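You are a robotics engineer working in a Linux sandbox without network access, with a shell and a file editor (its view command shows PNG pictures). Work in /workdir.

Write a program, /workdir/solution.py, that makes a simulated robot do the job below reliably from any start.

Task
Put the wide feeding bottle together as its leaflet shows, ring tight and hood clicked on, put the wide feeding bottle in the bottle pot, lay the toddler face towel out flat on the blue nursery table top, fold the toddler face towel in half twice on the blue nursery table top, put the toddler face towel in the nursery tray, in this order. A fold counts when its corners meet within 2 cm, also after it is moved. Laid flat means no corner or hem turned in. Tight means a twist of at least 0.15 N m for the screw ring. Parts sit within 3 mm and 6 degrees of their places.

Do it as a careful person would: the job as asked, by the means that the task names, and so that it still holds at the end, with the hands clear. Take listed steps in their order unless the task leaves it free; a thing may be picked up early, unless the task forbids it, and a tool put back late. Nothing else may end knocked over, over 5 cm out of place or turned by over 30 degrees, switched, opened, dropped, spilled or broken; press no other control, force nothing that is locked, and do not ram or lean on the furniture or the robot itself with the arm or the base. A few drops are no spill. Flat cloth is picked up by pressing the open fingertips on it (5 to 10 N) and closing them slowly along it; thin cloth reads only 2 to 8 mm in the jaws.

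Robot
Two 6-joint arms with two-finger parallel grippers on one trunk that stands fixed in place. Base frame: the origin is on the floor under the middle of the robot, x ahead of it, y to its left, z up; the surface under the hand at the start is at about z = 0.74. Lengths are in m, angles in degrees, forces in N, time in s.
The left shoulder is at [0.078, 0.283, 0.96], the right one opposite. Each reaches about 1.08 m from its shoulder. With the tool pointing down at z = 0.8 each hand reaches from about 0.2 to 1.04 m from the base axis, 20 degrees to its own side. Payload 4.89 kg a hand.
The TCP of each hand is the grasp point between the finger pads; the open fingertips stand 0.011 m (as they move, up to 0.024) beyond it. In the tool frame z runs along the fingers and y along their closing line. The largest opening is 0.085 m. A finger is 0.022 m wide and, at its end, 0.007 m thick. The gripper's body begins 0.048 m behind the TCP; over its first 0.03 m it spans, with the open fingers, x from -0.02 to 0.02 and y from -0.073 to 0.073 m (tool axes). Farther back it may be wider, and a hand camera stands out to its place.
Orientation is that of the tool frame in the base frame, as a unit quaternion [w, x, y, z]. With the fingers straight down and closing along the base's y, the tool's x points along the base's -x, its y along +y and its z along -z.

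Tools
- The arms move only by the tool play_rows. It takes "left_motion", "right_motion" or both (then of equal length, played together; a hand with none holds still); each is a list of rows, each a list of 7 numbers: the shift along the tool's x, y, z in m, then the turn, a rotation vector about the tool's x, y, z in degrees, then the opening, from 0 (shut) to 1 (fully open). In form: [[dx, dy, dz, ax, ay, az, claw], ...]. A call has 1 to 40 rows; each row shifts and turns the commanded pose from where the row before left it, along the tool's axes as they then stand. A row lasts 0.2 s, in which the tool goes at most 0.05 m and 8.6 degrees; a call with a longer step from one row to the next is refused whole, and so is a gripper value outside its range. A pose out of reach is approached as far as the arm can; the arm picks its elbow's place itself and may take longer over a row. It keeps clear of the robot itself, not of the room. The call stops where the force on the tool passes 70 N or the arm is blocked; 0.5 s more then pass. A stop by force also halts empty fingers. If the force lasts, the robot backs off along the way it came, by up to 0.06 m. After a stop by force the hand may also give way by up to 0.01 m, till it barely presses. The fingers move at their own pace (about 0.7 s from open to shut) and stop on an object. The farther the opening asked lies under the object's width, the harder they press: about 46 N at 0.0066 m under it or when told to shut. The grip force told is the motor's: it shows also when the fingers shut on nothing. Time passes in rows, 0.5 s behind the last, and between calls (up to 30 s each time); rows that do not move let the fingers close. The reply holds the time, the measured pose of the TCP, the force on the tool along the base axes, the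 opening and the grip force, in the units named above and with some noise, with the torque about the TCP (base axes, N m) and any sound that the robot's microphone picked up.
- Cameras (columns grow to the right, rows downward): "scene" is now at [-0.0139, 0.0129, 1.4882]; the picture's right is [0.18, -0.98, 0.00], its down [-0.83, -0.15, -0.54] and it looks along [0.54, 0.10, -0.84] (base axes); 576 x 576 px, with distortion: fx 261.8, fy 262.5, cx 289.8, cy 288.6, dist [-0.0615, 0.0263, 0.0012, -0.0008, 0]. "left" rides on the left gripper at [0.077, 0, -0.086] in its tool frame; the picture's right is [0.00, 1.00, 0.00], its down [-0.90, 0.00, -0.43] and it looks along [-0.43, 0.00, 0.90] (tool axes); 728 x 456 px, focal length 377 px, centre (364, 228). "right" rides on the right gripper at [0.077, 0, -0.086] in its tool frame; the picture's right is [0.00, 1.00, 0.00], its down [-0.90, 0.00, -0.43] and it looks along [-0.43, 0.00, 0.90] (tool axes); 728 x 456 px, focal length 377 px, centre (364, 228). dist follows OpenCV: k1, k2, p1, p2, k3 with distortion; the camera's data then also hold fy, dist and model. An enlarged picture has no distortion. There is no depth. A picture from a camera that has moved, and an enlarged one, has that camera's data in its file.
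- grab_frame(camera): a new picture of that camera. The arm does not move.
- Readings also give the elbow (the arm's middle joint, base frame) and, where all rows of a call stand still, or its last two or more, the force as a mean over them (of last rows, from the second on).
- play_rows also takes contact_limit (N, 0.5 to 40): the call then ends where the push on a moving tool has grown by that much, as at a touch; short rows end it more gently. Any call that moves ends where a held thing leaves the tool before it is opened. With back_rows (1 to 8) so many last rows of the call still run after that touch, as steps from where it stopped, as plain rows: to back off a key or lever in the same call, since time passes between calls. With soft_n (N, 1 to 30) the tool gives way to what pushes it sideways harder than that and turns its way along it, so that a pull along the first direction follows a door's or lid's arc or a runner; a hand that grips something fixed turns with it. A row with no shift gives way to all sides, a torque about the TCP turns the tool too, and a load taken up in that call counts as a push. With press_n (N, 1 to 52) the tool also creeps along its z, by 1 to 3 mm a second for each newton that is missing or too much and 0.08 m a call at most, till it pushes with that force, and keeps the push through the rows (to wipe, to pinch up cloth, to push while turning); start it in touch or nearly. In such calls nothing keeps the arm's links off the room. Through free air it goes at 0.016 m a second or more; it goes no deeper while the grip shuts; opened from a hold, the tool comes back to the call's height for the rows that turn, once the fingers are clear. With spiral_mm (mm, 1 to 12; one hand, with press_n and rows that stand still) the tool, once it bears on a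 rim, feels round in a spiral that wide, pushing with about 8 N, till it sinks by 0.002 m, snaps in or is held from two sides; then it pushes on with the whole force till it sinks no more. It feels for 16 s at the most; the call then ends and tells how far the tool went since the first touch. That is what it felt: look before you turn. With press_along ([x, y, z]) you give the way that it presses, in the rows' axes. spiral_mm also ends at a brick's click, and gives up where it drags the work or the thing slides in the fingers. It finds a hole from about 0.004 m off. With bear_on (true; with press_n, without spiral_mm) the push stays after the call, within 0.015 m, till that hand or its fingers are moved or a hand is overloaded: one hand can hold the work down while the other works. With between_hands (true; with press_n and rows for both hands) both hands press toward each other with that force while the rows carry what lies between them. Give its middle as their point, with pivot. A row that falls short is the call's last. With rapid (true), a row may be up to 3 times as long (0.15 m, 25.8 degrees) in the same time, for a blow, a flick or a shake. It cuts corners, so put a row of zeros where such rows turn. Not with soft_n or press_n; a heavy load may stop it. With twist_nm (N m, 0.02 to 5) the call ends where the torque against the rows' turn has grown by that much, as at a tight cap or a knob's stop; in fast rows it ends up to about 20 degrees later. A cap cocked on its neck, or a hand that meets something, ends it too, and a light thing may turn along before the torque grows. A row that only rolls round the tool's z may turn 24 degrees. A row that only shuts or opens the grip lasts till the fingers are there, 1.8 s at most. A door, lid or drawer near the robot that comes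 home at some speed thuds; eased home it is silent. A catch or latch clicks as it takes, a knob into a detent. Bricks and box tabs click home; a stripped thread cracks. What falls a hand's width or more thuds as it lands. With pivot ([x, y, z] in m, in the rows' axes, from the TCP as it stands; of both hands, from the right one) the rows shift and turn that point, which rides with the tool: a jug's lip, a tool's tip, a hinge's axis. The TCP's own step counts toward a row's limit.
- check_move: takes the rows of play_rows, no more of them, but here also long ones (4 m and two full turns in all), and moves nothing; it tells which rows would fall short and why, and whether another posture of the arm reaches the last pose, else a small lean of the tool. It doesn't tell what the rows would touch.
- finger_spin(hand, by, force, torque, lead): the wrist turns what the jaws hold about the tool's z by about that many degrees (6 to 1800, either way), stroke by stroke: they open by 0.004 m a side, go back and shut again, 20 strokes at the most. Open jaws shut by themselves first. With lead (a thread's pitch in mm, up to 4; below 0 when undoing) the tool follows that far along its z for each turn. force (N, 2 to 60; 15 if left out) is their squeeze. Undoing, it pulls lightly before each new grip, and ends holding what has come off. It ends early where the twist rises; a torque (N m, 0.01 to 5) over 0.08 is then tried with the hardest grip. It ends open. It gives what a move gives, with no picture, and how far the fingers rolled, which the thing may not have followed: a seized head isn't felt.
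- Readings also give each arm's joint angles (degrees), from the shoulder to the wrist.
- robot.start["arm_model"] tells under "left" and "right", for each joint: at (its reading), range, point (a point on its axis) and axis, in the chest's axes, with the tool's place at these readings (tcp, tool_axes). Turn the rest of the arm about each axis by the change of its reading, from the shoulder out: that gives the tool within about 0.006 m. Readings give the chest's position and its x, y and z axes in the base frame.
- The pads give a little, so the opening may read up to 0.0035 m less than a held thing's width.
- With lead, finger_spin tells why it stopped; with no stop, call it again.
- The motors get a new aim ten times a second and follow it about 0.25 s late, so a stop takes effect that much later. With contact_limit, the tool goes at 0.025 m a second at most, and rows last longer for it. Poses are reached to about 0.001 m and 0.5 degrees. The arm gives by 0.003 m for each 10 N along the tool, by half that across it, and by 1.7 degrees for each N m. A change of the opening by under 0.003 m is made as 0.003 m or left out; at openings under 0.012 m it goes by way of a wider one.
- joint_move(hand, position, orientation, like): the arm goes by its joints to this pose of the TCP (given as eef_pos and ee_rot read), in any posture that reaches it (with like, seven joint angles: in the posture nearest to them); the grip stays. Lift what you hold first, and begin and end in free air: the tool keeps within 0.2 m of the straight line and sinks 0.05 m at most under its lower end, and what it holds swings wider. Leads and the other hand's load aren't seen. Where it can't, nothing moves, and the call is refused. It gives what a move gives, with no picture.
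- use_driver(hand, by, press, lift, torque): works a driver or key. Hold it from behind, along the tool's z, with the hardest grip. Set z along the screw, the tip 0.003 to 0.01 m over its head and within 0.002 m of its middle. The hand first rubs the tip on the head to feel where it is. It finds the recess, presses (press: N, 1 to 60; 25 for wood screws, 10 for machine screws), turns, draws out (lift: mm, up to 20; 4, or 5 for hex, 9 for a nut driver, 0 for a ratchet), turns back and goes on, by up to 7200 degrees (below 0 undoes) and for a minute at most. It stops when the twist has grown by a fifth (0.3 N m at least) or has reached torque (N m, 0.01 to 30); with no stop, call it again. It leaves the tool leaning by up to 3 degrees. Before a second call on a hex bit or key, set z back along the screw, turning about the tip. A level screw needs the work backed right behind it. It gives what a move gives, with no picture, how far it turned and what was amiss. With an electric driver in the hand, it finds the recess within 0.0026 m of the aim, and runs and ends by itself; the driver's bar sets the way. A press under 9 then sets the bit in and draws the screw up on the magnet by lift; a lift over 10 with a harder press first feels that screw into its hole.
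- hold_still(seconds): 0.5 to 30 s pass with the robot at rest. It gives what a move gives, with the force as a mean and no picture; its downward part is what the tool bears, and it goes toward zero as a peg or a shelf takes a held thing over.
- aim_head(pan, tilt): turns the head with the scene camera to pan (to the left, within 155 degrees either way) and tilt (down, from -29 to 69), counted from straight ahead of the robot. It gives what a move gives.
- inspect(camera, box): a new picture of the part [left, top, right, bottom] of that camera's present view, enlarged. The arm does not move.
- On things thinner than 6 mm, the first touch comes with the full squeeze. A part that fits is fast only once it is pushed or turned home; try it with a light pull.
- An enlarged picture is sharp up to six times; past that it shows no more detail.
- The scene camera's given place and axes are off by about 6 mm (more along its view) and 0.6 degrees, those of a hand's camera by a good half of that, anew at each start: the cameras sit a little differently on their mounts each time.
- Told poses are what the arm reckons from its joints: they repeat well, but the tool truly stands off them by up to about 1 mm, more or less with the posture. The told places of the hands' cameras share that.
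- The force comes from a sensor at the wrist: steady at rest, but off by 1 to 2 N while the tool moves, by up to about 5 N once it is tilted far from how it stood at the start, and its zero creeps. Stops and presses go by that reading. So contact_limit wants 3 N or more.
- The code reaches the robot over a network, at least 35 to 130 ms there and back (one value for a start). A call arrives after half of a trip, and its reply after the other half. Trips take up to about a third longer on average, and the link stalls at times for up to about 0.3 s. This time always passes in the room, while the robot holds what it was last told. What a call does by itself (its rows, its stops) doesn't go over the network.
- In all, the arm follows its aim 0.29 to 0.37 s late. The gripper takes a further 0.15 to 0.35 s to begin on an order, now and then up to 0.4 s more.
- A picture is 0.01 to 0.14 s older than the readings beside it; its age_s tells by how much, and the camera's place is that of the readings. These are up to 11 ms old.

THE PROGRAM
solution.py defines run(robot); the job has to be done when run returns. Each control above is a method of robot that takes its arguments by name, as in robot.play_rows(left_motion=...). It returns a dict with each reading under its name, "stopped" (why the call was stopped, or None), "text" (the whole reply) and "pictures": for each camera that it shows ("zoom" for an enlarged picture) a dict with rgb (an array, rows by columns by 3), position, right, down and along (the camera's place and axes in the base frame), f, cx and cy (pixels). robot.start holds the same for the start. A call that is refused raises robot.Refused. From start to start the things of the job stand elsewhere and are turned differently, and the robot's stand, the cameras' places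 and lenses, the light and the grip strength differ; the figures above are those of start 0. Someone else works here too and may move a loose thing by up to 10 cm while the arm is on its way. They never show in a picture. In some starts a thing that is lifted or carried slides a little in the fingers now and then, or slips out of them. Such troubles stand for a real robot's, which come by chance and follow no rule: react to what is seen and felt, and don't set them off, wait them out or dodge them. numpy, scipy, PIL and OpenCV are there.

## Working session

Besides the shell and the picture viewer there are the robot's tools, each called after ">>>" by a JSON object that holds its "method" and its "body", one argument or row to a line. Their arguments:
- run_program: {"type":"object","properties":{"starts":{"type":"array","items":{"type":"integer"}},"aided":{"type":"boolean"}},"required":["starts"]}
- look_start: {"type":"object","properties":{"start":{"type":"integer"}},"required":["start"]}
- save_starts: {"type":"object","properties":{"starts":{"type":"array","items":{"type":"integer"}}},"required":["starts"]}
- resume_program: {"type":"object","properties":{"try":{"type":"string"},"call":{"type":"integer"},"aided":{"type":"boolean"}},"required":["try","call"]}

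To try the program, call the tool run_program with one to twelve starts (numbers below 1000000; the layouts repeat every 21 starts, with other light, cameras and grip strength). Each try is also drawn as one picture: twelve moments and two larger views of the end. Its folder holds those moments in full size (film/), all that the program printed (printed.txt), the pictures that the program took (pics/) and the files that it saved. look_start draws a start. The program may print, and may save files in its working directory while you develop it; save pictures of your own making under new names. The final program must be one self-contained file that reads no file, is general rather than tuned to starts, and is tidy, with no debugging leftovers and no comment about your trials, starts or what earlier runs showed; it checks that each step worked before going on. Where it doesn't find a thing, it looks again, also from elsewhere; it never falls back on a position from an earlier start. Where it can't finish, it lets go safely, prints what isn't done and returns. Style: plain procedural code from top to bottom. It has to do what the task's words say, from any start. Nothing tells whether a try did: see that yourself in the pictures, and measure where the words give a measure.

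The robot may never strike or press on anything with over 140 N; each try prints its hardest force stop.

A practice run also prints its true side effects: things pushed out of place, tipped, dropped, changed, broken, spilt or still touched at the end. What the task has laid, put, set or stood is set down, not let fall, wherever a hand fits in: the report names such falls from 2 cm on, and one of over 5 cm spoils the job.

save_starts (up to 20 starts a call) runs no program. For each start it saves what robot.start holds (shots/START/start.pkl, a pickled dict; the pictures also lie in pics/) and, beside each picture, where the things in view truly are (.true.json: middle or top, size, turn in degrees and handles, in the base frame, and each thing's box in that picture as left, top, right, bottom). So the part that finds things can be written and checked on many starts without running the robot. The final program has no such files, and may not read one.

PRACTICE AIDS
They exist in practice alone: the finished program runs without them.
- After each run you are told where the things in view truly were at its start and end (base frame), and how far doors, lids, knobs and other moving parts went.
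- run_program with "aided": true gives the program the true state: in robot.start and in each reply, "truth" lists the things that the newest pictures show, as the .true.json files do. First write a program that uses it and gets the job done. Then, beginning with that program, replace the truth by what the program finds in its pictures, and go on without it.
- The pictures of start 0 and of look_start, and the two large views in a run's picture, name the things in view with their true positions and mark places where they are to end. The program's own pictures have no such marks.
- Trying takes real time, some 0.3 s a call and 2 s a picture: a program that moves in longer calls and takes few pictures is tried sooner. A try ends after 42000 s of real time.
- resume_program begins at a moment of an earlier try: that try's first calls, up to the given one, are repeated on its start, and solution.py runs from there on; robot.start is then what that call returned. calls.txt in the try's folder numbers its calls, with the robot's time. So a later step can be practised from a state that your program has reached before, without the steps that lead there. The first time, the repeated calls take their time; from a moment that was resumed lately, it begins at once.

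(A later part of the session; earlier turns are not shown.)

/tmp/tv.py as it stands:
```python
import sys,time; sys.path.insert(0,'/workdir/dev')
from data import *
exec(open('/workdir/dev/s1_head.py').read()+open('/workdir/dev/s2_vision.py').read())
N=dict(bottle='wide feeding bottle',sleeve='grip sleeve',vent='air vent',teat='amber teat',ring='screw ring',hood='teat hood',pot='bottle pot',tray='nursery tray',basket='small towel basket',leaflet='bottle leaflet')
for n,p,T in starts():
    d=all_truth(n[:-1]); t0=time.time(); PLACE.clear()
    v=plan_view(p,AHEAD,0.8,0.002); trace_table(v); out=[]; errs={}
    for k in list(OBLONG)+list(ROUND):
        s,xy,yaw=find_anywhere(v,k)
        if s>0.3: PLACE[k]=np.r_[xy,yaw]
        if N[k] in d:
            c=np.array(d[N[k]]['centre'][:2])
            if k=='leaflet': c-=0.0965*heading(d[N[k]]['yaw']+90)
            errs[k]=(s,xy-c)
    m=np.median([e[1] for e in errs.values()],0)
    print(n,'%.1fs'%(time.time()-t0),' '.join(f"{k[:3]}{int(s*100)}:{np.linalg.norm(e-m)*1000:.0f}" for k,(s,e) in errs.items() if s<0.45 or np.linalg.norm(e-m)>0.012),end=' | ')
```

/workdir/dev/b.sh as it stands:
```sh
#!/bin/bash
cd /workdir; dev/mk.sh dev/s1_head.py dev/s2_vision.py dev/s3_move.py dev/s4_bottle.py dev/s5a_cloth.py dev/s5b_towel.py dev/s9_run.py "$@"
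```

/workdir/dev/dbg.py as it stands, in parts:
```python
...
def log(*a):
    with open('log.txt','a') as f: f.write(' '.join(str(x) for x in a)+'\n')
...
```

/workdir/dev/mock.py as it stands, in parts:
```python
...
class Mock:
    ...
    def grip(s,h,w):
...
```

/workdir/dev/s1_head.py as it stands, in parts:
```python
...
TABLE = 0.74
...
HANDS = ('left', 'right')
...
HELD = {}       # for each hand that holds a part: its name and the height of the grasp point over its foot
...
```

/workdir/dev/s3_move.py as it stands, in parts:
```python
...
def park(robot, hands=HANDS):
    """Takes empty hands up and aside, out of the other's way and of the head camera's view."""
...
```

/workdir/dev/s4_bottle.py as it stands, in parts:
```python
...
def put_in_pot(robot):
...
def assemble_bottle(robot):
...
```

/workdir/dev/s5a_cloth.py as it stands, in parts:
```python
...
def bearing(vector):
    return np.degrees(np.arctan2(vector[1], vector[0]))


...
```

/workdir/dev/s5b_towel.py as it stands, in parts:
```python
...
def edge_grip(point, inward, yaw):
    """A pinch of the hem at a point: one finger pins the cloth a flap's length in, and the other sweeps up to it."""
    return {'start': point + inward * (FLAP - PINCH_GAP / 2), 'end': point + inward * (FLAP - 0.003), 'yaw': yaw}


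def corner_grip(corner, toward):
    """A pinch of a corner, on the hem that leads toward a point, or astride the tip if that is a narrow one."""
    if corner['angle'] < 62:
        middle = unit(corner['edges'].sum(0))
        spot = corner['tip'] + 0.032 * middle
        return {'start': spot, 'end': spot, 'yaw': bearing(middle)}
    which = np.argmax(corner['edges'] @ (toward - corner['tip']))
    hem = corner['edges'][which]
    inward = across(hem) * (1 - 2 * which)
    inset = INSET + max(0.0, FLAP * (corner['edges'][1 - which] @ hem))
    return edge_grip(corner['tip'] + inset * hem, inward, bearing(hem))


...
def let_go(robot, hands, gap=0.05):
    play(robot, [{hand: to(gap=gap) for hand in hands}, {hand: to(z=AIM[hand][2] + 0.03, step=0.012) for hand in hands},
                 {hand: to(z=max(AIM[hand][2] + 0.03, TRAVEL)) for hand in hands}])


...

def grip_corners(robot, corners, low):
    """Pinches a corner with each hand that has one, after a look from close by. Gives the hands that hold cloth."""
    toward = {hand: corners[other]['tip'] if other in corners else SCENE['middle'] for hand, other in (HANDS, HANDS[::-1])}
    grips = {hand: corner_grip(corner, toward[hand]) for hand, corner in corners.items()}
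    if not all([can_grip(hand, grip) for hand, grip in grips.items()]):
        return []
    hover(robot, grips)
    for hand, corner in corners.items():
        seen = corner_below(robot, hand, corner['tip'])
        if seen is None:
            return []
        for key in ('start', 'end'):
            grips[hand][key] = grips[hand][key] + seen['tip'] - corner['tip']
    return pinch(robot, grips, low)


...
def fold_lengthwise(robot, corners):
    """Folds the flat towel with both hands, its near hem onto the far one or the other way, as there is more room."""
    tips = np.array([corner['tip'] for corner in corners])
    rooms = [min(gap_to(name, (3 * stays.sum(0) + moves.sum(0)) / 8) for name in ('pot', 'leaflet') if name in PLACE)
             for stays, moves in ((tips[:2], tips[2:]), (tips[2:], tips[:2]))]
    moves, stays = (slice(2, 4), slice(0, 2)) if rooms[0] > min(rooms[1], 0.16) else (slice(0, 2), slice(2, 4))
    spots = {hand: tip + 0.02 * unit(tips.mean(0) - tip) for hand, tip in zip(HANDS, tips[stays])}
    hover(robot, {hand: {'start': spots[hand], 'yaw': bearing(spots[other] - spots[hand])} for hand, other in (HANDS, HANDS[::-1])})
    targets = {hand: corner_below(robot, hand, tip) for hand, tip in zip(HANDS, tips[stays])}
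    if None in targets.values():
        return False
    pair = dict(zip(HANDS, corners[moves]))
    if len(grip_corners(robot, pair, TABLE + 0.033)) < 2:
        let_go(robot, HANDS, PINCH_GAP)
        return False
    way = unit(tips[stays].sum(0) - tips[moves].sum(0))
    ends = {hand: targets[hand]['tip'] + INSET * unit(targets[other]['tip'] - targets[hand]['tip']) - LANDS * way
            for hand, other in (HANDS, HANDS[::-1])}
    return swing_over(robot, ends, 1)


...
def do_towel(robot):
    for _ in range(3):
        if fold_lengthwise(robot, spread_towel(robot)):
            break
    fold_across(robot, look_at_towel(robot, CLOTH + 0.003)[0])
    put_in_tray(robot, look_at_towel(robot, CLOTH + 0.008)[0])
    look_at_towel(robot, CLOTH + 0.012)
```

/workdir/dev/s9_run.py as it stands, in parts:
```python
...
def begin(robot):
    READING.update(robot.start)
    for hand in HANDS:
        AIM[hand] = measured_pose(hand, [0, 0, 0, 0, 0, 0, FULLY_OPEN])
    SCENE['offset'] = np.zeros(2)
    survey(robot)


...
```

```bash
cd /workdir; cat dev/mock.py; cat dev/lg.py; cat dev/x1.py; cat dev/tv.py
```

```text
"""crude stand-in for the robot (kinematics, flat-colour pictures, toy grips), to catch crashes and bad rows before a real try"""
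import sys,pickle,json,copy,os,importlib.util,numpy as np,cv2
from scipy.spatial.transform import Rotation as Rot
sys.path.insert(0,'/workdir/dev'); import kin,data
class Refused(Exception): pass
N=dict(bottle='wide feeding bottle',sleeve='grip sleeve',vent='air vent',teat='amber teat',ring='screw ring',hood='teat hood',pot='bottle pot')
READS=dict(bottle=.036,sleeve=.027,vent=.0352,teat=.017,ring=.049,hood=.049); SEAT=dict(sleeve=.011,vent=.0925,teat=.11,ring=.1,hood=.107)
def col(m,h): a,b=m.HUES[h]; k=1.3 if h in('white','beige','yellow') else 1; return (105*np.exp(a)*k*0.8,128*k*0.8,140*np.exp(b)*k*0.8)
class Mock:
    Refused=Refused
    def __init__(s,sid,m):
        s.m=m; s.prof=copy.deepcopy(m.ROUND); s.start=pickle.load(open(f'/workdir/shots/{sid}/start.pkl','rb')); s.t=0; s.n=0; s.sid=sid
        s.T=data.all_truth(sid); s.th={k:np.r_[s.T[v]['centre'][:2],0.] for k,v in N.items()}; s.on=[]; s.held={}; s.tw=0
        s.front=s.T['blue nursery table top']['top']
        s.leaf=s.T.get('bottle leaflet') or dict(centre=[s.front[0]+0.2,s.front[1]],yaw=-90)
        s.P={h:np.array(s.start[h+'_eef_pos']) for h in('left','right')}
        s.R={h:Rot.from_quat(np.roll(s.start[h+'_ee_rot'],-1)).as_matrix() for h in s.P}; s.o={h:0.085 for h in s.P}
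        s.q={h:np.array(s.start[h+'_joint angles']) for h in s.P}
        c=np.array(s.T['toddler face towel']['centre'][:2]); s.towel=c+np.array([[-.07,-.07],[.07,-.07],[.07,.07],[-.07,.07]])
    def rep(s,**k):
        d={a:b for a,b in s.start.items() if a!='pictures'}; d['pictures']={}; d['time']=s.t; d['text']='time: 0'; s.n+=1
        for h in s.P:
            d[h+'_eef_pos']=s.P[h].tolist(); d[h+'_ee_rot']=np.roll(Rot.from_matrix(s.R[h]).as_quat(),1).tolist(); d[h+'_opening']=s.o[h]; d[h+'_joint angles']=s.q[h].tolist()
        d.update(k); return d
    def grip(s,h,w):
        if h in s.held:
            k,_=s.held[h]
            if w<=s.o[h]+0.002: return
            del s.held[h]
            if k in SEAT and k not in s.on:
                if np.linalg.norm(s.th[k][:2]-s.th['bottle'][:2])<0.005: s.on.append(k)
                else: s.th[k][2]=0
        s.o[h]=w
        for k in ['hood','ring','bottle','sleeve','vent','teat']:
            if k in s.on and k in('sleeve','vent','teat'): continue
            p=s.th[k]
            if np.linalg.norm(p[:2]-s.P[h][:2])<0.012 and w<READS[k] and 0<s.P[h][2]-.74-p[2]<s.prof[k][-1][0]+0.02 and s.R[h][2,2]<-0.9:
                s.held[h]=(k,s.P[h][2]-.74-p[2]); s.o[h]=READS[k]; return
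        if s.R[h][2,2]>-0.5 and w<0.05: s.o[h]=0.05
        elif w<0.004 and s.P[h][2]<0.83 or w<0.004 and s.cloth.get(h): s.o[h]=0.005; s.cloth[h]=True
        else:
            if s.cloth.get(h) and w>0.03 and s.P[h][2]<0.8 and s.t>s.last+3:
                s.last=s.t; s.stage+=1; c=s.P[h][:2]; L,R=s.P['left'][:2],s.P['right'][:2]; T=s.towel
                if s.stage==1: s.towel=c+np.array([[.03,0],[-.06,.12],[-.16,0.03],[-.09,-.11]])
                if s.stage==2: u=(L-R)/np.linalg.norm(L-R); f=np.array([u[1],-u[0]]); m=(L+R)/2+.026*f; s.towel=np.array([m+u*.166,m-u*.166,m-u*.166-f*.265,m+u*.166-f*.265])
                if s.stage==3: s.towel=np.array([T[0],T[1],(T[1]+T[2])/2,(T[0]+T[3])/2]) if abs(c[0]-T[0,0])<abs(c[0]-T[3,0]) else np.array([(T[0]+T[3])/2,(T[1]+T[2])/2,T[2],T[3]])
                if s.stage==4: s.towel=np.array([(T[0]+T[1])/2,T[1],T[2],(T[2]+T[3])/2])
                if s.stage==5: s.towel=T-T.mean(0)+s.T['nursery tray']['centre'][:2]
            s.cloth[h]=False
    stage=0; last=0
    cloth={}
    def play_rows(s,left_motion=None,right_motion=None,rapid=False,**k):
        if left_motion and right_motion: assert len(left_motion)==len(right_motion)
        stop=None; text=''; json.dumps([left_motion,right_motion,k]); assert not(rapid and k.get('press_n'))
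        for h,m in(('left',left_motion),('right',right_motion)):
            if not m: continue
            assert 1<=len(m)<=40; worst=0
            for r in m:
                r=np.array(r); f=3 if rapid else 1
                assert np.linalg.norm(r[:3])<=0.05*f and 0<=r[6]<=1,r
                assert np.linalg.norm(r[3:6])<=(24 if np.abs(r[[0,1,3,4]]).max()<1e-6 and abs(r[2])<3e-4 and not rapid else 8.6*f),r
                s.P[h]=s.P[h]+s.R[h]@r[:3]; s.R[h]=s.R[h]@Rot.from_rotvec(r[3:6],degrees=True).as_matrix(); s.grip(h,r[6]*0.085)
                s.q[h],e=kin.ik(h,s.q[h],s.P[h],s.R[h]); worst=max(worst,e)
                if 'contact_limit' in k: s.t+=max(0,np.linalg.norm(r[:3])/0.025-0.2)
                if h in s.held:
                    n,hold=s.held[h]; base=SEAT[n] if n in s.on or n in SEAT and np.linalg.norm(s.P[h][:2]-s.th['bottle'][:2])<0.005 else 0
                    if 'contact_limit' in k and s.P[h][2]<.74+hold+base: s.P[h][2]=.74+hold+base; stop="touch; the commanded pose now lies on the row's line"
                    s.th[n]=np.r_[s.P[h][:2],s.P[h][2]-.74-hold]
                    if k.get('press_n') and n in('ring','hood') and n not in s.on and base: s.on.append(n); text='heard: snap'*(n=='hood')
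                    if n in s.on: s.th['bottle']=s.th[n]-[0,0,SEAT[n]]
                for n in s.on: s.th[n]=s.th['bottle']+[0,0,SEAT[n]]
                if stop: break
            if k.get('press_n'):
                if h not in s.held: s.P[h][2]=0.766; s.grip(h,m[-1][6]*0.085)
                s.P[h][2]-=0.00044*k['press_n']*0
                s.sink={**getattr(s,'sink',{}),h:0.00044*k['press_n']}
            if worst>0.002:
                s.q[h]=kin.walk(h,s.P[h],s.R[h])[0]; sys.stderr.write(f'{s.sid}: call {s.n} {h} out of reach {worst:.3f} {s.P[h].round(3)} {s.q[h].round()}\n')
        if k.get('contact_limit')==3 and left_motion and right_motion:
            m=(s.P['left']+s.P['right'])/2; u=s.P['left']-m; u*=0.15/np.linalg.norm(u); s.P['left']=m+u; s.P['right']=m-u; stop='touch; measured'
        if 'twist_nm' in k:
            s.tw+=1; stop='torque; the commanded pose is now the measured one' if s.tw>2 else None
        s.t+=0.2*len(left_motion or right_motion)+0.7
        r=s.rep(stopped=stop,text=text)
        for h,d in getattr(s,'sink',{}).items(): s.P[h][2]-=d
        s.sink={}
        return r
    def draw(s,p,size):
        m=s.m; im=np.zeros((*size,3),np.uint8); im[:]=col(m,'beige'); a=np.linspace(0,6.283,40)
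        def fill(pts,h,hull=True):
            u=np.vstack([m.pixels(p,xy,.74+z) for xy,z in pts]); u=np.round(np.clip(u,-2e4,2e4)*8).astype(np.int32); cv2.fillPoly(im,[cv2.convexHull(u) if hull else u],col(m,h),8,3)
        box=np.array([[-1,-1],[1,-1],[1,1],[-1,1]]); fine=np.vstack([np.linspace(box[i],box[(i+1)%4],20) for i in range(4)])
        if 'dist' in p or p['f']>400: fill([(s.front[:2]+fine*[.365,.67],0)],'table',False)
        else: im[:]=col(m,'table')
        y=s.leaf['yaw']+90; foot=s.leaf['centre'][:2]-0.0965*m.heading(y)
        for z0,z1 in((0,.06),(.06,.12)): fill([(foot+m.turned([[z/2,-.21],[z/2,.21]],y),z) for z in(z0,z1)],'white')
        for n,h,k in(('nursery tray','white','tray'),('small towel basket','green','basket')):
            t=s.T[n]; fill([(t['centre'][:2]+m.turned(box*t['size'][:2]/2,t['yaw']),z) for z in(0,t['size'][2])],h)
        fill([(np.vstack([np.linspace(s.towel[i],s.towel[(i+1)%4],8) for i in range(4)]),0.003)],'yellow',False)
        for n in sorted(s.th,key=lambda n:(s.th[n][2]>0,s.th[n][2]-1e-3*np.linalg.norm(s.th[n][:2]-p['position'][:2]))):
            C=[(s.th[n][:2]+r*np.c_[np.cos(a),np.sin(a)],h+s.th[n][2]) for h,r in s.prof[n]]
            for A,B in zip(C,C[1:]): fill([A,B],dict(bottle='beige',sleeve='green',vent='blue',teat='yellow',ring='pink',hood='white',pot='purple')[n])
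        return dict(p,rgb=im)
    def cam(s,c):
        p=dict(s.start['pictures'][c])
        if c!='scene': R=s.R[c]; p.update(position=s.P[c]+R@[.077,0,-.086],right=R[:,1],down=R@[-.9028,0,-.43],along=R@[-.43,0,.9028])
        return p
    def grab_frame(s,camera): s.t+=.1; p=s.cam(camera); return dict(pictures={camera:s.draw(p,p['rgb'].shape[:2])})
    def inspect(s,camera,box):
        json.dumps(box); p=s.cam(camera); p.pop('dist',0); p.pop('fy',0); k=576/(box[2]-box[0]); assert 0<=box[0]<box[2]<=728 and 0<=box[1]<box[3]<=576,box
        p.update(f=p['f']*k,cx=(p['cx']-box[0])*k,cy=(p['cy']-box[1])*k); return dict(pictures={'zoom':s.draw(p,(576,576))})
    def hold_still(s,seconds): s.t+=seconds+0.5; return s.rep()
if __name__=='__main__':
    for sid in sys.argv[1:]:
        os.system(f'rm -rf /tmp/mock/{sid}'); os.makedirs(f'/tmp/mock/{sid}'); os.chdir(f'/tmp/mock/{sid}')
        sp=importlib.util.spec_from_file_location('sol','/workdir/solution.py'); m=importlib.util.module_from_spec(sp); sp.loader.exec_module(m)
        r=Mock(int(sid),m); m.run(r); print(sid,'done',r.n,'calls',round(r.t),'s',r.on,flush=True)
import sys,re,os
W=int(os.environ.get('W',150))
for f in sys.argv[1:] or ['/dev/stdin']:
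  for l in open(f):
    l=l.rstrip()
    if l.startswith('    glance'): l=' '.join(l.split()[:3])+' '+' '.join(w for w in l.split()[3:] if w.startswith(l.split()[1]))
    for a,b in [(r'<\w+',''),(r'PIC \d+_(\w)\w*',r'PIC\1'),(r"\{'contact_limit': (\d+)\}",r'cl\1'),(r"\{'press_n': (\d+)\}",r'pr\1'),(r' \(\w+ hand\)',''),(' +',' ')]+([] if os.environ.get('T') else [(r' T\([^)]*\)',''),(r'F\([^)]*,([-0-9.]*)\)',r'F\1')]): l=re.sub(a,b,l)
    print(l[:W])

def resume_state(robot,gap):
    READING.update(robot.start)
    for h in HANDS: AIM[h]=measured_pose(h,[0,0,0,0,0,0,FULLY_OPEN])
    AIM['right'][6]=gap
    SCENE['offset']=np.zeros(2)
def pic(robot): robot.grab_frame(camera='right')
def wobble(robot,angle,press,turns=1,n=8):
    hold=HELD['right'][1]; p=AIM['right'].copy(); foot=p[:3]+hold*tool_axes(p)[:,2]; way=[p]
    for a in list(np.arange(0,360*turns+1,360/n))+[None]:
        q=p.copy(); q[4:6]=(0,0) if a is None else angle*heading(a); q[:3]=foot-hold*tool_axes(q)[:,2]; way.append(q)
    rows=[row_between(*x) for x in zip(way,way[1:])]; rows.append([0]*7)
    READING.update(robot.play_rows(right_motion=rows,press_n=press)); keep_track('right',way,READING['stopped'],press)
def experiment(robot):
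    t=robot.start['time']; R='right'
    if t<56:
        resume_state(robot,0.0); hold=TABLE+0.0247
        go(robot,R,to(z=hold+0.107,step=0.01))
        go(robot,R,to(gap=0.033),to(gap=0.038),to(gap=0.042),to(gap=0.046),to(z=hold+0.082,step=0.005),contact_limit=4); pic(robot)
        z=hold+0.082
        go(robot,R,*[to(z=z-0.003*(i+1),gap=g,yaw=-8*(i+1)) for i,g in enumerate((0.050,0.053,0.056,0.059))],contact_limit=4); pic(robot)
        go(robot,R,to(z=0.82,gap=0.061,step=0.004),contact_limit=4); pic(robot)
        release(robot,R,0.08); pic(robot)
    elif t<70:
        resume_state(robot,0.07); xy=AIM[R][:2]+[0.001,0.013]
        for yaw in (90,0):
            go(robot,R,to(xy,0.885,yaw,0.085)); go(robot,R,to(z=0.832,step=0.005),contact_limit=4); pic(robot)
            go(robot,R,to(gap=0.066),to(gap=0.060),to(gap=0.056)); pic(robot)
            go(robot,R,to(gap=0.060),to(gap=0.066)); pic(robot)
            go(robot,R,to(gap=0.085),to(z=0.885))
    else:
        resume_state(robot,0.0); HELD[R]=('ring',0.0228); AIM[R][3]=100; AIM[R][4:6]=0
        centre=np.array([0.3394,0.1098]); rng=np.random.default_rng(1); up=0.8795
        for k,m in enumerate(['wob4','roll','wob6','stir','spiral','wob4','roll','wob6','stir','spiral','wob4','wob6','wob4','wob6']):
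            go(robot,R,to(z=up,step=0.006)); go(robot,R,to(centre+0.0014*heading(137*k),yaw=100),to()); 
            go(robot,R,to(z=0.858,step=0.003),contact_limit=4); z0=over_seat('ring'); off=tcp(R)[:2]-centre
            if z0>0.006:
                if m=='wob4': wobble(robot,4,4)
                if m=='wob6': wobble(robot,6,6)
                if m=='roll': go(robot,R,to(yaw=160,turn=15),to(yaw=100,turn=15),press_n=3)
                if m=='stir': c=AIM[R][:2].copy(); go(robot,R,*[to(c+r*heading(a)) for r,a in zip(np.linspace(0.001,0.0025,16),np.arange(16)*45)],to(c),press_n=2)
                if m=='spiral':
                    READING.update(robot.play_rows(right_motion=[[0]*7]*3,press_n=8,spiral_mm=3)); log(READING['text'].split('\n')[-2:]); AIM[R][:3]=tcp(R)-[0,0,0.0035]
                z1=over_seat('ring')
                go(robot,R,to(z=tcp(R)[2]-0.0005),to(z=0.858,step=0.003),contact_limit=5)
            else: z1=z0
            pic(robot); z2=over_seat('ring'); log('RESULT',m,'off',_r(off),'z',_r([z0,z1,z2]))
            if z2<0.006: centre=tcp(R)[:2]
            else: centre=centre*0.5+0.5*(np.array(TRUTH['wide feeding bottle']['centre'][:2])+[0.0007,-0.0003])
"""plan views of towel pictures with true corners: tv.py out cols size pkl..."""
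import sys,pickle,numpy as np,cv2,os
exec(open('/workdir/dev/s1_head.py').read()); exec(open('/workdir/dev/s2_vision.py').read())
def tile(f,size,half=0.26):
    x=pickle.load(open(f,'rb')); p,tr=x[0],x[1] or []
    t=[t for t in tr if 'own_corners' in t]
    c=p['position']+p['along']*(TABLE-p['position'][2])/p['along'][2]
    ctr=np.mean(t[0]['corners'],0)[:2] if t else c[:2]
    at=pixels(p,grid(ctr,half,2*half/(size-1)),0.743).astype(np.float32)
    im=cv2.remap(p['rgb'],at[...,0],at[...,1],cv2.INTER_LINEAR)[::-1,::-1,::-1].astype(np.float32)
    im=np.clip(im*min(3,200/np.percentile(im.max(2),85)),0,255).astype(np.uint8).copy()
    if t:
        for k,q in enumerate(t[0]['own_corners']):
            ij=(half-(np.array(q[:2])-ctr))/(2*half)*(size-1)
            cv2.circle(im,(int(ij[1]),int(ij[0])),3,(0,0,255),1); cv2.putText(im,str(k),(int(ij[1])+4,int(ij[0])),0,0.4,(0,0,255),1)
    cv2.putText(im,f.split('/')[-2][4:].replace('start','')+' '+os.path.basename(f)[:-4][:22]+(f" {t[0]['lies_open']}" if t else ''),(2,12),0,0.4,(255,0,0),1)
    return im
if __name__=='__main__':
    out,cols,size=sys.argv[1],int(sys.argv[2]),int(sys.argv[3]); ims=[tile(f,size) if os.path.exists(f) else np.zeros((size,size,3),np.uint8) for f in sys.argv[4:]]
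    ims+=[np.zeros_like(ims[0])]*(-len(ims)%cols)
    cv2.imwrite(out,np.vstack([np.hstack(ims[i:i+cols]) for i in range(0,len(ims),cols)]))
```

```bash
cd /workdir; python3 - <<'E'
import re
p='dev/s5b_towel.py'; s=open(p).read()
s=s.replace('''def corner_grip(corner, toward):
    """A pinch of a corner, on the hem that leads toward a point, or astride the tip if that is a narrow one."""''','''def corner_grip(corner, toward, pinned=False):
    """A pinch of a corner, on the hem that leads toward a point, or astride the tip if that is a narrow one."""''')
s=s.replace('''    return edge_grip(corner['tip'] + inset * hem, inward, bearing(hem))
''','''    grip = edge_grip(corner['tip'] + inset * hem, inward, bearing(hem))
    return grip if pinned else dict(grip, end=grip['start'])
''')
s=s.replace("def grip_corners(robot, corners, low):","def grip_corners(robot, corners, low, pinned=False):")
s=s.replace("grips = {hand: corner_grip(corner, toward[hand]) for hand, corner in corners.items()}","grips = {hand: corner_grip(corner, toward[hand], pinned) for hand, corner in corners.items()}")
s=s.replace("grip_corners(robot, pair, TABLE + 0.033)","grip_corners(robot, pair, TABLE + 0.033, True)")
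open(p,'w').write(s)
E
cat > dev/x2.py <<'E'

def experiment(robot):
    begin(robot)
    try:
        assemble_bottle(robot); put_in_pot(robot)
    except GiveUp as e:
        log('GIVEUP',e); HELD.clear(); let_go(robot,HANDS,0.08)
    do_towel(robot); park(robot)
E
dev/b.sh dev/dbg.py dev/x2.py; python3 dev/mock.py 0 9 2>&1 | tail; grep -A40 'look_at_towel' /tmp/mock/0/log.txt | grep -v '^#' | head -20
```

```text
0 done 141 calls 324 s ['sleeve', 'vent', 'teat', 'ring', 'hood']
File "/workdir/solution.py", line 1244, in do_towel
    if fold_lengthwise(robot, spread_towel(robot)):
                              ~~~~~~~~~~~~^^^^^^^
  File "/workdir/solution.py", line 1164, in spread_towel
    raise GiveUp('the towel does not lie flat')
sol.GiveUp: the towel does not lie flat

9 done 175 calls 431 s ['sleeve', 'vent', 'teat', 'ring', 'hood']
    survey leaflet(754,171) tray(594,-211) basket(528,513) pot(366,-137)
    look_at_towel area 0.0193 (460,407|90|0.67) (599,407|90|0.67) (598,545|90|0.67) (461,544|91|0.67)
    survey leaflet(754,171) tray(594,-211) basket(528,513) pot(366,-137)
    look_at_towel area 0.0177 (440,390|90|0.66) (573,391|89|0.67) (573,522|88|0.69) (439,521|89|0.69)
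    towel_place 0.265x0.332 at (521,151) yaw -12 room 57
    towel_place 0.220x0.200 at (521,151) yaw 0 room 70
    survey leaflet(754,171) tray(594,-211) basket(528,513) pot(366,-137)
    look_at_towel area 0.0219 (515,43|75|0.64) (632,151|96|0.61) (543,269|84|0.73) (446,181|106|0.47)
    best_corners l(543,269) r(515,43)
    corner_below d(0.3,-1.1) 86
    corner_below d(0.3,-0.7) 75
    towel_place 0.265x0.332 at (521,151) yaw -12 room 57
    stretch 0.300
    towel_place 0.265x0.328 at (511,151) yaw -8 room 57
    survey leaflet(754,171) tray(594,-211) basket(528,513) pot(366,-137)
    look_at_towel area 0.0871 (357,6|90|0.93) (616,-31|90|0.93) (664,295|90|0.94) (402,332|90|0.93)
    corner_below d(1.2,0.9) 90
    corner_below d(0.1,0.3) 90
    corner_below d(-1.5,0.4) 89
    corner_below d(1.2,-0.7) 92
```

>>> {"method": "run_program", "body": {
  "starts": [0,3,6,9,13,18],
  "aided": true
}}

```text
start 0: the program ran to its end; ended at 538 s after 249 calls; force stops 0; side effects: none; picture: runs/013_start0/film.png
truly, at the start (base frame, m): wide feeding bottle middle [0.593, -0.027, 0.792], turned 84.0 degrees; grip sleeve middle [0.658, 0.096, 0.756], turned 127.0 degrees; air vent middle [0.541, 0.263, 0.75], turned -76.0 degrees; amber teat middle [0.475, 0.199, 0.76], turned 114.0 degrees; screw ring middle [0.519, 0.11, 0.751], turned -159.0 degrees; teat hood middle [0.421, -0.03, 0.766], turned 76.0 degrees; bottle pot top [0.368, -0.138, 0.744], turned -108.0 degrees; toddler face towel middle [0.53, 0.475, 0.767], its own corners [[0.61, 0.503, 0.776], [0.62, 0.433, 0.747], [0.601, 0.451, 0.76], [0.464, 0.573, 0.747]], 26% lying open; blue nursery table top top [0.655, 0.15, 0.74], turned -90.0 degrees; nursery tray top [0.592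, -0.212, 0.744], turned -98.0 degrees; nursery tray middle [0.592, -0.212, 0.757], turned -98.0 degrees; bottle pot middle [0.368, -0.138, 0.77], turned -108.0 degrees; bottle leaflet middle [0.854, 0.161, 0.873], turned -97.0 degrees; small towel basket middle [0.531, 0.512, 0.762], turned -113.0 degrees
truly, at the end (base frame, m): wide feeding bottle middle [0.367, -0.135, 0.796], turned -87.0 degrees; grip sleeve middle [0.367, -0.135, 0.771], turned -46.0 degrees; screw ring middle [0.367, -0.135, 0.849], turned 19.0 degrees; teat hood middle [0.367, -0.135, 0.875], turned -12.0 degrees; bottle pot top [0.368, -0.138, 0.744], turned -108.0 degrees; toddler face towel middle [0.551, 0.171, 0.744], its own corners [[0.479, -0.022, 0.743], [0.713, 0.045, 0.755], [0.64, 0.363, 0.743], [0.387, 0.3, 0.746]], 96% lying open; blue nursery table top top [0.655, 0.15, 0.74], turned -90.0 degrees; nursery tray top [0.592, -0.212, 0.744], turned -98.0 degrees; bottle pot middle [0.368, -0.138, 0.77], turned -108.0 degrees; nursery tray middle [0.592, -0.212, 0.757], turned -98.0 degrees; small towel basket middle [0.531, 0.512, 0.762], turned -113.0 degrees; bottle leaflet middle [0.854, 0.161, 0.873], turned -97.0 degrees
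~^^^^^^^
  File "solution.py", line 1244, in do_towel
    if fold_lengthwise(robot, spread_towel(robot)):
                              ~~~~~~~~~~~~^^^^^^^
  File "solution.py", line 1164, in spread_towel
    raise GiveUp('the towel does not lie flat')
<run_path>.GiveUp: the towel does not lie flat

start 3: the program ran to its end; ended at 408 s after 215 calls; force stops 0; side effects: none; picture: runs/013_start3/film.png
truly, at the start (base frame, m): wide feeding bottle middle [0.548, -0.04, 0.792], turned -22.0 degrees; grip sleeve middle [0.379, 0.013, 0.756], turned -171.0 degrees; air vent middle [0.401, 0.107, 0.75], turned 40.0 degrees; amber teat middle [0.636, -0.035, 0.76], turned -139.0 degrees; screw ring middle [0.634, 0.053, 0.751], turned -6.0 degrees; teat hood middle [0.358, -0.114, 0.766], turned -170.0 degrees; bottle pot top [0.35, -0.272, 0.744], turned -108.0 degrees; toddler face towel middle [0.528, 0.325, 0.766], its own corners [[0.611, 0.353, 0.776], [0.62, 0.283, 0.748], [0.602, 0.301, 0.761], [0.463, 0.423, 0.747]], 26% lying open; blue nursery table top top [0.655, 0.0, 0.74], turned -90.0 degrees; nursery tray top [0.56, -0.245, 0.744], turned -87.0 degrees; nursery tray middle [0.56, -0.245, 0.757], turned -87.0 degrees; small towel basket middle [0.551, 0.349, 0.762], turned -91.0 degrees; bottle pot middle [0.35, -0.272, 0.77], turned -108.0 degrees; bottle leaflet middle [0.809, -0.04, 0.873], turned -90.0 degrees
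truly, at the end (base frame, m): wide feeding bottle middle [0.353, -0.271, 0.796], turned 144.0 degrees; grip sleeve middle [0.353, -0.271, 0.771], turned -7.0 degrees; screw ring middle [0.353, -0.271, 0.853], turned -66.0 degrees; teat hood middle [0.353, -0.271, 0.88], turned 101.0 degrees; bottle pot top [0.35, -0.272, 0.744], turned -108.0 degrees; toddler face towel middle [0.479, 0.062, 0.746], its own corners [[0.344, 0.047, 0.753], [0.301, -0.036, 0.745], [0.634, -0.054, 0.743], [0.652, 0.137, 0.77]], 72% lying open; blue nursery table top top [0.655, 0.0, 0.74], turned -90.0 degrees; nursery tray top [0.56, -0.245, 0.744], turned -87.0 degrees; bottle leaflet middle [0.809, -0.04, 0.873], turned -90.0 degrees; nursery tray middle [0.56, -0.245, 0.757], turned -87.0 degrees; small towel basket middle [0.551, 0.349, 0.762], turned -91.0 degrees; bottle pot middle [0.35, -0.272, 0.77], turned -108.0 degrees
~^^^^^^^
  File "solution.py", line 1244, in do_towel
    if fold_lengthwise(robot, spread_towel(robot)):
                              ~~~~~~~~~~~~^^^^^^^
  File "solution.py", line 1164, in spread_towel
    raise GiveUp('the towel does not lie flat')
<run_path>.GiveUp: the towel does not lie flat

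start 6: the program ran to its end; ended at 509 s after 243 calls; force stops 0; side effects: none; picture: runs/013_start6/film.png
truly, at the start (base frame, m): wide feeding bottle middle [0.609, 0.069, 0.792], turned 103.0 degrees; grip sleeve middle [0.435, 0.153, 0.756], turned -90.0 degrees; air vent middle [0.571, 0.185, 0.75], turned 9.0 degrees; amber teat middle [0.512, -0.062, 0.76], turned -162.0 degrees; screw ring middle [0.354, 0.049, 0.751], turned -8.0 degrees; teat hood middle [0.494, 0.069, 0.766], turned 174.0 degrees; bottle pot top [0.369, -0.248, 0.744], turned -110.0 degrees; toddler face towel middle [0.529, 0.426, 0.767], its own corners [[0.611, 0.455, 0.776], [0.62, 0.383, 0.747], [0.602, 0.406, 0.762], [0.461, 0.524, 0.747]], 26% lying open; blue nursery table top top [0.655, 0.1, 0.74], turned -90.0 degrees; nursery tray top [0.583, -0.267, 0.744], turned -88.0 degrees; nursery tray middle [0.583, -0.267, 0.757], turned -88.0 degrees; small towel basket middle [0.539, 0.457, 0.762], turned -93.0 degrees; bottle pot middle [0.369, -0.248, 0.77], turned -110.0 degrees; bottle leaflet middle [0.848, 0.052, 0.873], turned -83.0 degrees
truly, at the end (base frame, m): wide feeding bottle middle [0.368, -0.247, 0.796], turned -103.0 degrees; grip sleeve middle [0.369, -0.248, 0.771], turned 158.0 degrees; screw ring middle [0.368, -0.247, 0.853], turned -75.0 degrees; teat hood middle [0.368, -0.247, 0.88], turned 80.0 degrees; bottle pot top [0.369, -0.248, 0.744], turned -110.0 degrees; toddler face towel middle [0.514, 0.03, 0.744], its own corners [[0.41, 0.163, 0.743], [0.414, -0.101, 0.743], [0.671, -0.103, 0.748], [0.678, 0.155, 0.747]], 88% lying open; blue nursery table top top [0.655, 0.1, 0.74], turned -90.0 degrees; nursery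 tray top [0.583, -0.267, 0.744], turned -88.0 degrees; bottle leaflet middle [0.848, 0.052, 0.873], turned -83.0 degrees; nursery tray middle [0.583, -0.267, 0.757], turned -88.0 degrees; bottle pot middle [0.369, -0.248, 0.77], turned -110.0 degrees; small towel basket middle [0.539, 0.457, 0.762], turned -93.0 degrees
~^^^^^^^
  File "solution.py", line 1244, in do_towel
    if fold_lengthwise(robot, spread_towel(robot)):
                              ~~~~~~~~~~~~^^^^^^^
  File "solution.py", line 1164, in spread_towel
    raise GiveUp('the towel does not lie flat')
<run_path>.GiveUp: the towel does not lie flat

start 9: the program ran to its end; ended at 503 s after 233 calls; force stops 0; side effects: none; picture: runs/013_start9/film.png
truly, at the start (base frame, m): wide feeding bottle middle [0.691, -0.013, 0.792], turned 44.0 degrees; grip sleeve middle [0.457, 0.244, 0.756], turned -104.0 degrees; air vent middle [0.654, 0.157, 0.75], turned -111.0 degrees; amber teat middle [0.397, -0.01, 0.76], turned 16.0 degrees; screw ring middle [0.574, 0.181, 0.751], turned -174.0 degrees; teat hood middle [0.571, -0.018, 0.766], turned 88.0 degrees; bottle pot top [0.427, 0.091, 0.744], turned 123.0 degrees; toddler face towel middle [0.529, 0.474, 0.767], its own corners [[0.611, 0.504, 0.777], [0.617, 0.433, 0.749], [0.603, 0.452, 0.765], [0.46, 0.575, 0.747]], 27% lying open; blue nursery table top top [0.655, 0.15, 0.74], turned -90.0 degrees; nursery tray top [0.538, -0.214, 0.744], turned -74.0 degrees; small towel basket middle [0.554, 0.516, 0.762], turned -71.0 degrees; nursery tray middle [0.538, -0.214, 0.757], turned -74.0 degrees; bottle pot middle [0.427, 0.091, 0.77], turned 123.0 degrees; bottle leaflet middle [0.855, 0.197, 0.873], turned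 -90.0 degrees
truly, at the end (base frame, m): wide feeding bottle middle [0.397, 0.072, 0.796], turned -126.0 degrees; grip sleeve middle [0.397, 0.072, 0.771], turned 87.0 degrees; screw ring middle [0.397, 0.072, 0.849], turned 15.0 degrees; teat hood middle [0.397, 0.072, 0.875], turned -2.0 degrees; bottle pot top [0.398, 0.073, 0.744], turned 123.0 degrees; toddler face towel middle [0.623, 0.137, 0.746], its own corners [[0.642, 0.355, 0.76], [0.467, 0.203, 0.744], [0.643, -0.07, 0.743], [0.563, 0.04, 0.749]], 62% lying open; blue nursery table top top [0.655, 0.15, 0.74], turned -90.0 degrees; nursery tray top [0.538, -0.214, 0.744], turned -74.0 degrees; small towel basket middle [0.554, 0.517, 0.762], turned -72.0 degrees; bottle leaflet middle [0.855, 0.197, 0.873], turned -90.0 degrees; nursery tray middle [0.538, -0.214, 0.757], turned -74.0 degrees; bottle pot middle [0.398, 0.073, 0.77], turned 123.0 degrees
~^^^^^^^
  File "solution.py", line 1244, in do_towel
    if fold_lengthwise(robot, spread_towel(robot)):
                              ~~~~~~~~~~~~^^^^^^^
  File "solution.py", line 1164, in spread_towel
    raise GiveUp('the towel does not lie flat')
<run_path>.GiveUp: the towel does not lie flat

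start 13: the program ran to its end; ended at 554 s after 276 calls; force stops 0; side effects: none; picture: runs/013_start13/film.png
truly, at the start (base frame, m): wide feeding bottle middle [0.59, 0.302, 0.792], turned -22.0 degrees; grip sleeve middle [0.383, 0.132, 0.756], turned -32.0 degrees; air vent middle [0.571, 0.199, 0.75], turned 162.0 degrees; amber teat middle [0.515, 0.082, 0.76], turned -68.0 degrees; screw ring middle [0.617, 0.083, 0.751], turned 99.0 degrees; teat hood middle [0.283, 0.066, 0.766], turned -74.0 degrees; bottle pot top [0.297, -0.122, 0.744], turned -78.0 degrees; toddler face towel middle [0.48, 0.478, 0.769], its own corners [[0.56, 0.504, 0.776], [0.57, 0.432, 0.748], [0.554, 0.455, 0.77], [0.408, 0.574, 0.747]], 25% lying open; blue nursery table top top [0.605, 0.15, 0.74], turned -90.0 degrees; nursery tray top [0.595, -0.189, 0.744], turned -79.0 degrees; nursery tray middle [0.595, -0.189, 0.757], turned -79.0 degrees; small towel basket middle [0.482, 0.52, 0.762], turned -99.0 degrees; bottle pot middle [0.297, -0.122, 0.77], turned -78.0 degrees; bottle leaflet middle [0.804, 0.209, 0.873], turned -81.0 degrees
truly, at the end (base frame, m): wide feeding bottle middle [0.301, -0.126, 0.796], turned 169.0 degrees; grip sleeve middle [0.301, -0.125, 0.771], turned 154.0 degrees; screw ring middle [0.301, -0.126, 0.849], turned -79.0 degrees; teat hood middle [0.301, -0.126, 0.875], turned -172.0 degrees; toddler face towel middle [0.458, 0.149, 0.743], its own corners [[0.588, -0.018, 0.743], [0.327, -0.016, 0.748], [0.333, 0.319, 0.747], [0.591, 0.308, 0.756]], 100% lying open; blue nursery table top top [0.605, 0.15, 0.74], turned -90.0 degrees; bottle pot middle [0.299, -0.124, 0.77], turned -78.0 degrees; small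 towel basket middle [0.482, 0.52, 0.762], turned -99.0 degrees; nursery tray middle [0.595, -0.189, 0.757], turned -79.0 degrees
~^^^^^^^
  File "solution.py", line 1244, in do_towel
    if fold_lengthwise(robot, spread_towel(robot)):
                              ~~~~~~~~~~~~^^^^^^^
  File "solution.py", line 1164, in spread_towel
    raise GiveUp('the towel does not lie flat')
<run_path>.GiveUp: the towel does not lie flat

start 18: the program ran to its end; ended at 514 s after 265 calls; force stops 0; side effects: none; picture: runs/013_start18/film.png
truly, at the start (base frame, m): wide feeding bottle middle [0.653, -0.011, 0.792], turned -140.0 degrees; grip sleeve middle [0.595, 0.103, 0.756], turned -91.0 degrees; air vent middle [0.758, 0.177, 0.75], turned 146.0 degrees; amber teat middle [0.614, -0.085, 0.76], turned 1.0 degrees; screw ring middle [0.762, 0.094, 0.751], turned 74.0 degrees; teat hood middle [0.789, 0.006, 0.766], turned -28.0 degrees; bottle pot top [0.635, -0.278, 0.744], turned -120.0 degrees; toddler face towel middle [0.679, 0.373, 0.765], its own corners [[0.764, 0.4, 0.773], [0.771, 0.332, 0.753], [0.757, 0.355, 0.766], [0.605, 0.474, 0.747]], 28% lying open; blue nursery table top top [0.805, 0.05, 0.74], turned -90.0 degrees; nursery tray top [0.826, -0.255, 0.744], turned -91.0 degrees; bottle pot middle [0.635, -0.278, 0.77], turned -120.0 degrees; small towel basket middle [0.674, 0.362, 0.762], turned -105.0 degrees; nursery tray middle [0.826, -0.255, 0.757], turned -91.0 degrees
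truly, at the end (base frame, m): wide feeding bottle middle [0.635, -0.277, 0.796], turned 53.0 degrees; grip sleeve middle [0.634, -0.277, 0.771], turned 99.0 degrees; screw ring middle [0.635, -0.277, 0.849], turned -75.0 degrees; teat hood middle [0.635, -0.277, 0.875], turned -119.0 degrees; toddler face towel middle [0.568, -0.006, 0.751], its own corners [[0.483, 0.138, 0.76], [0.489, -0.093, 0.743], [0.493, -0.088, 0.749], [0.503, -0.096, 0.756]], 37% lying open; blue nursery table top top [0.805, 0.05, 0.74], turned -90.0 degrees; nursery tray top [0.826, -0.255, 0.744], turned -91.0 degrees; small towel basket middle [0.674, 0.362, 0.762], turned -105.0 degrees; bottle pot middle [0.635, -0.278, 0.77], turned -120.0 degrees
```

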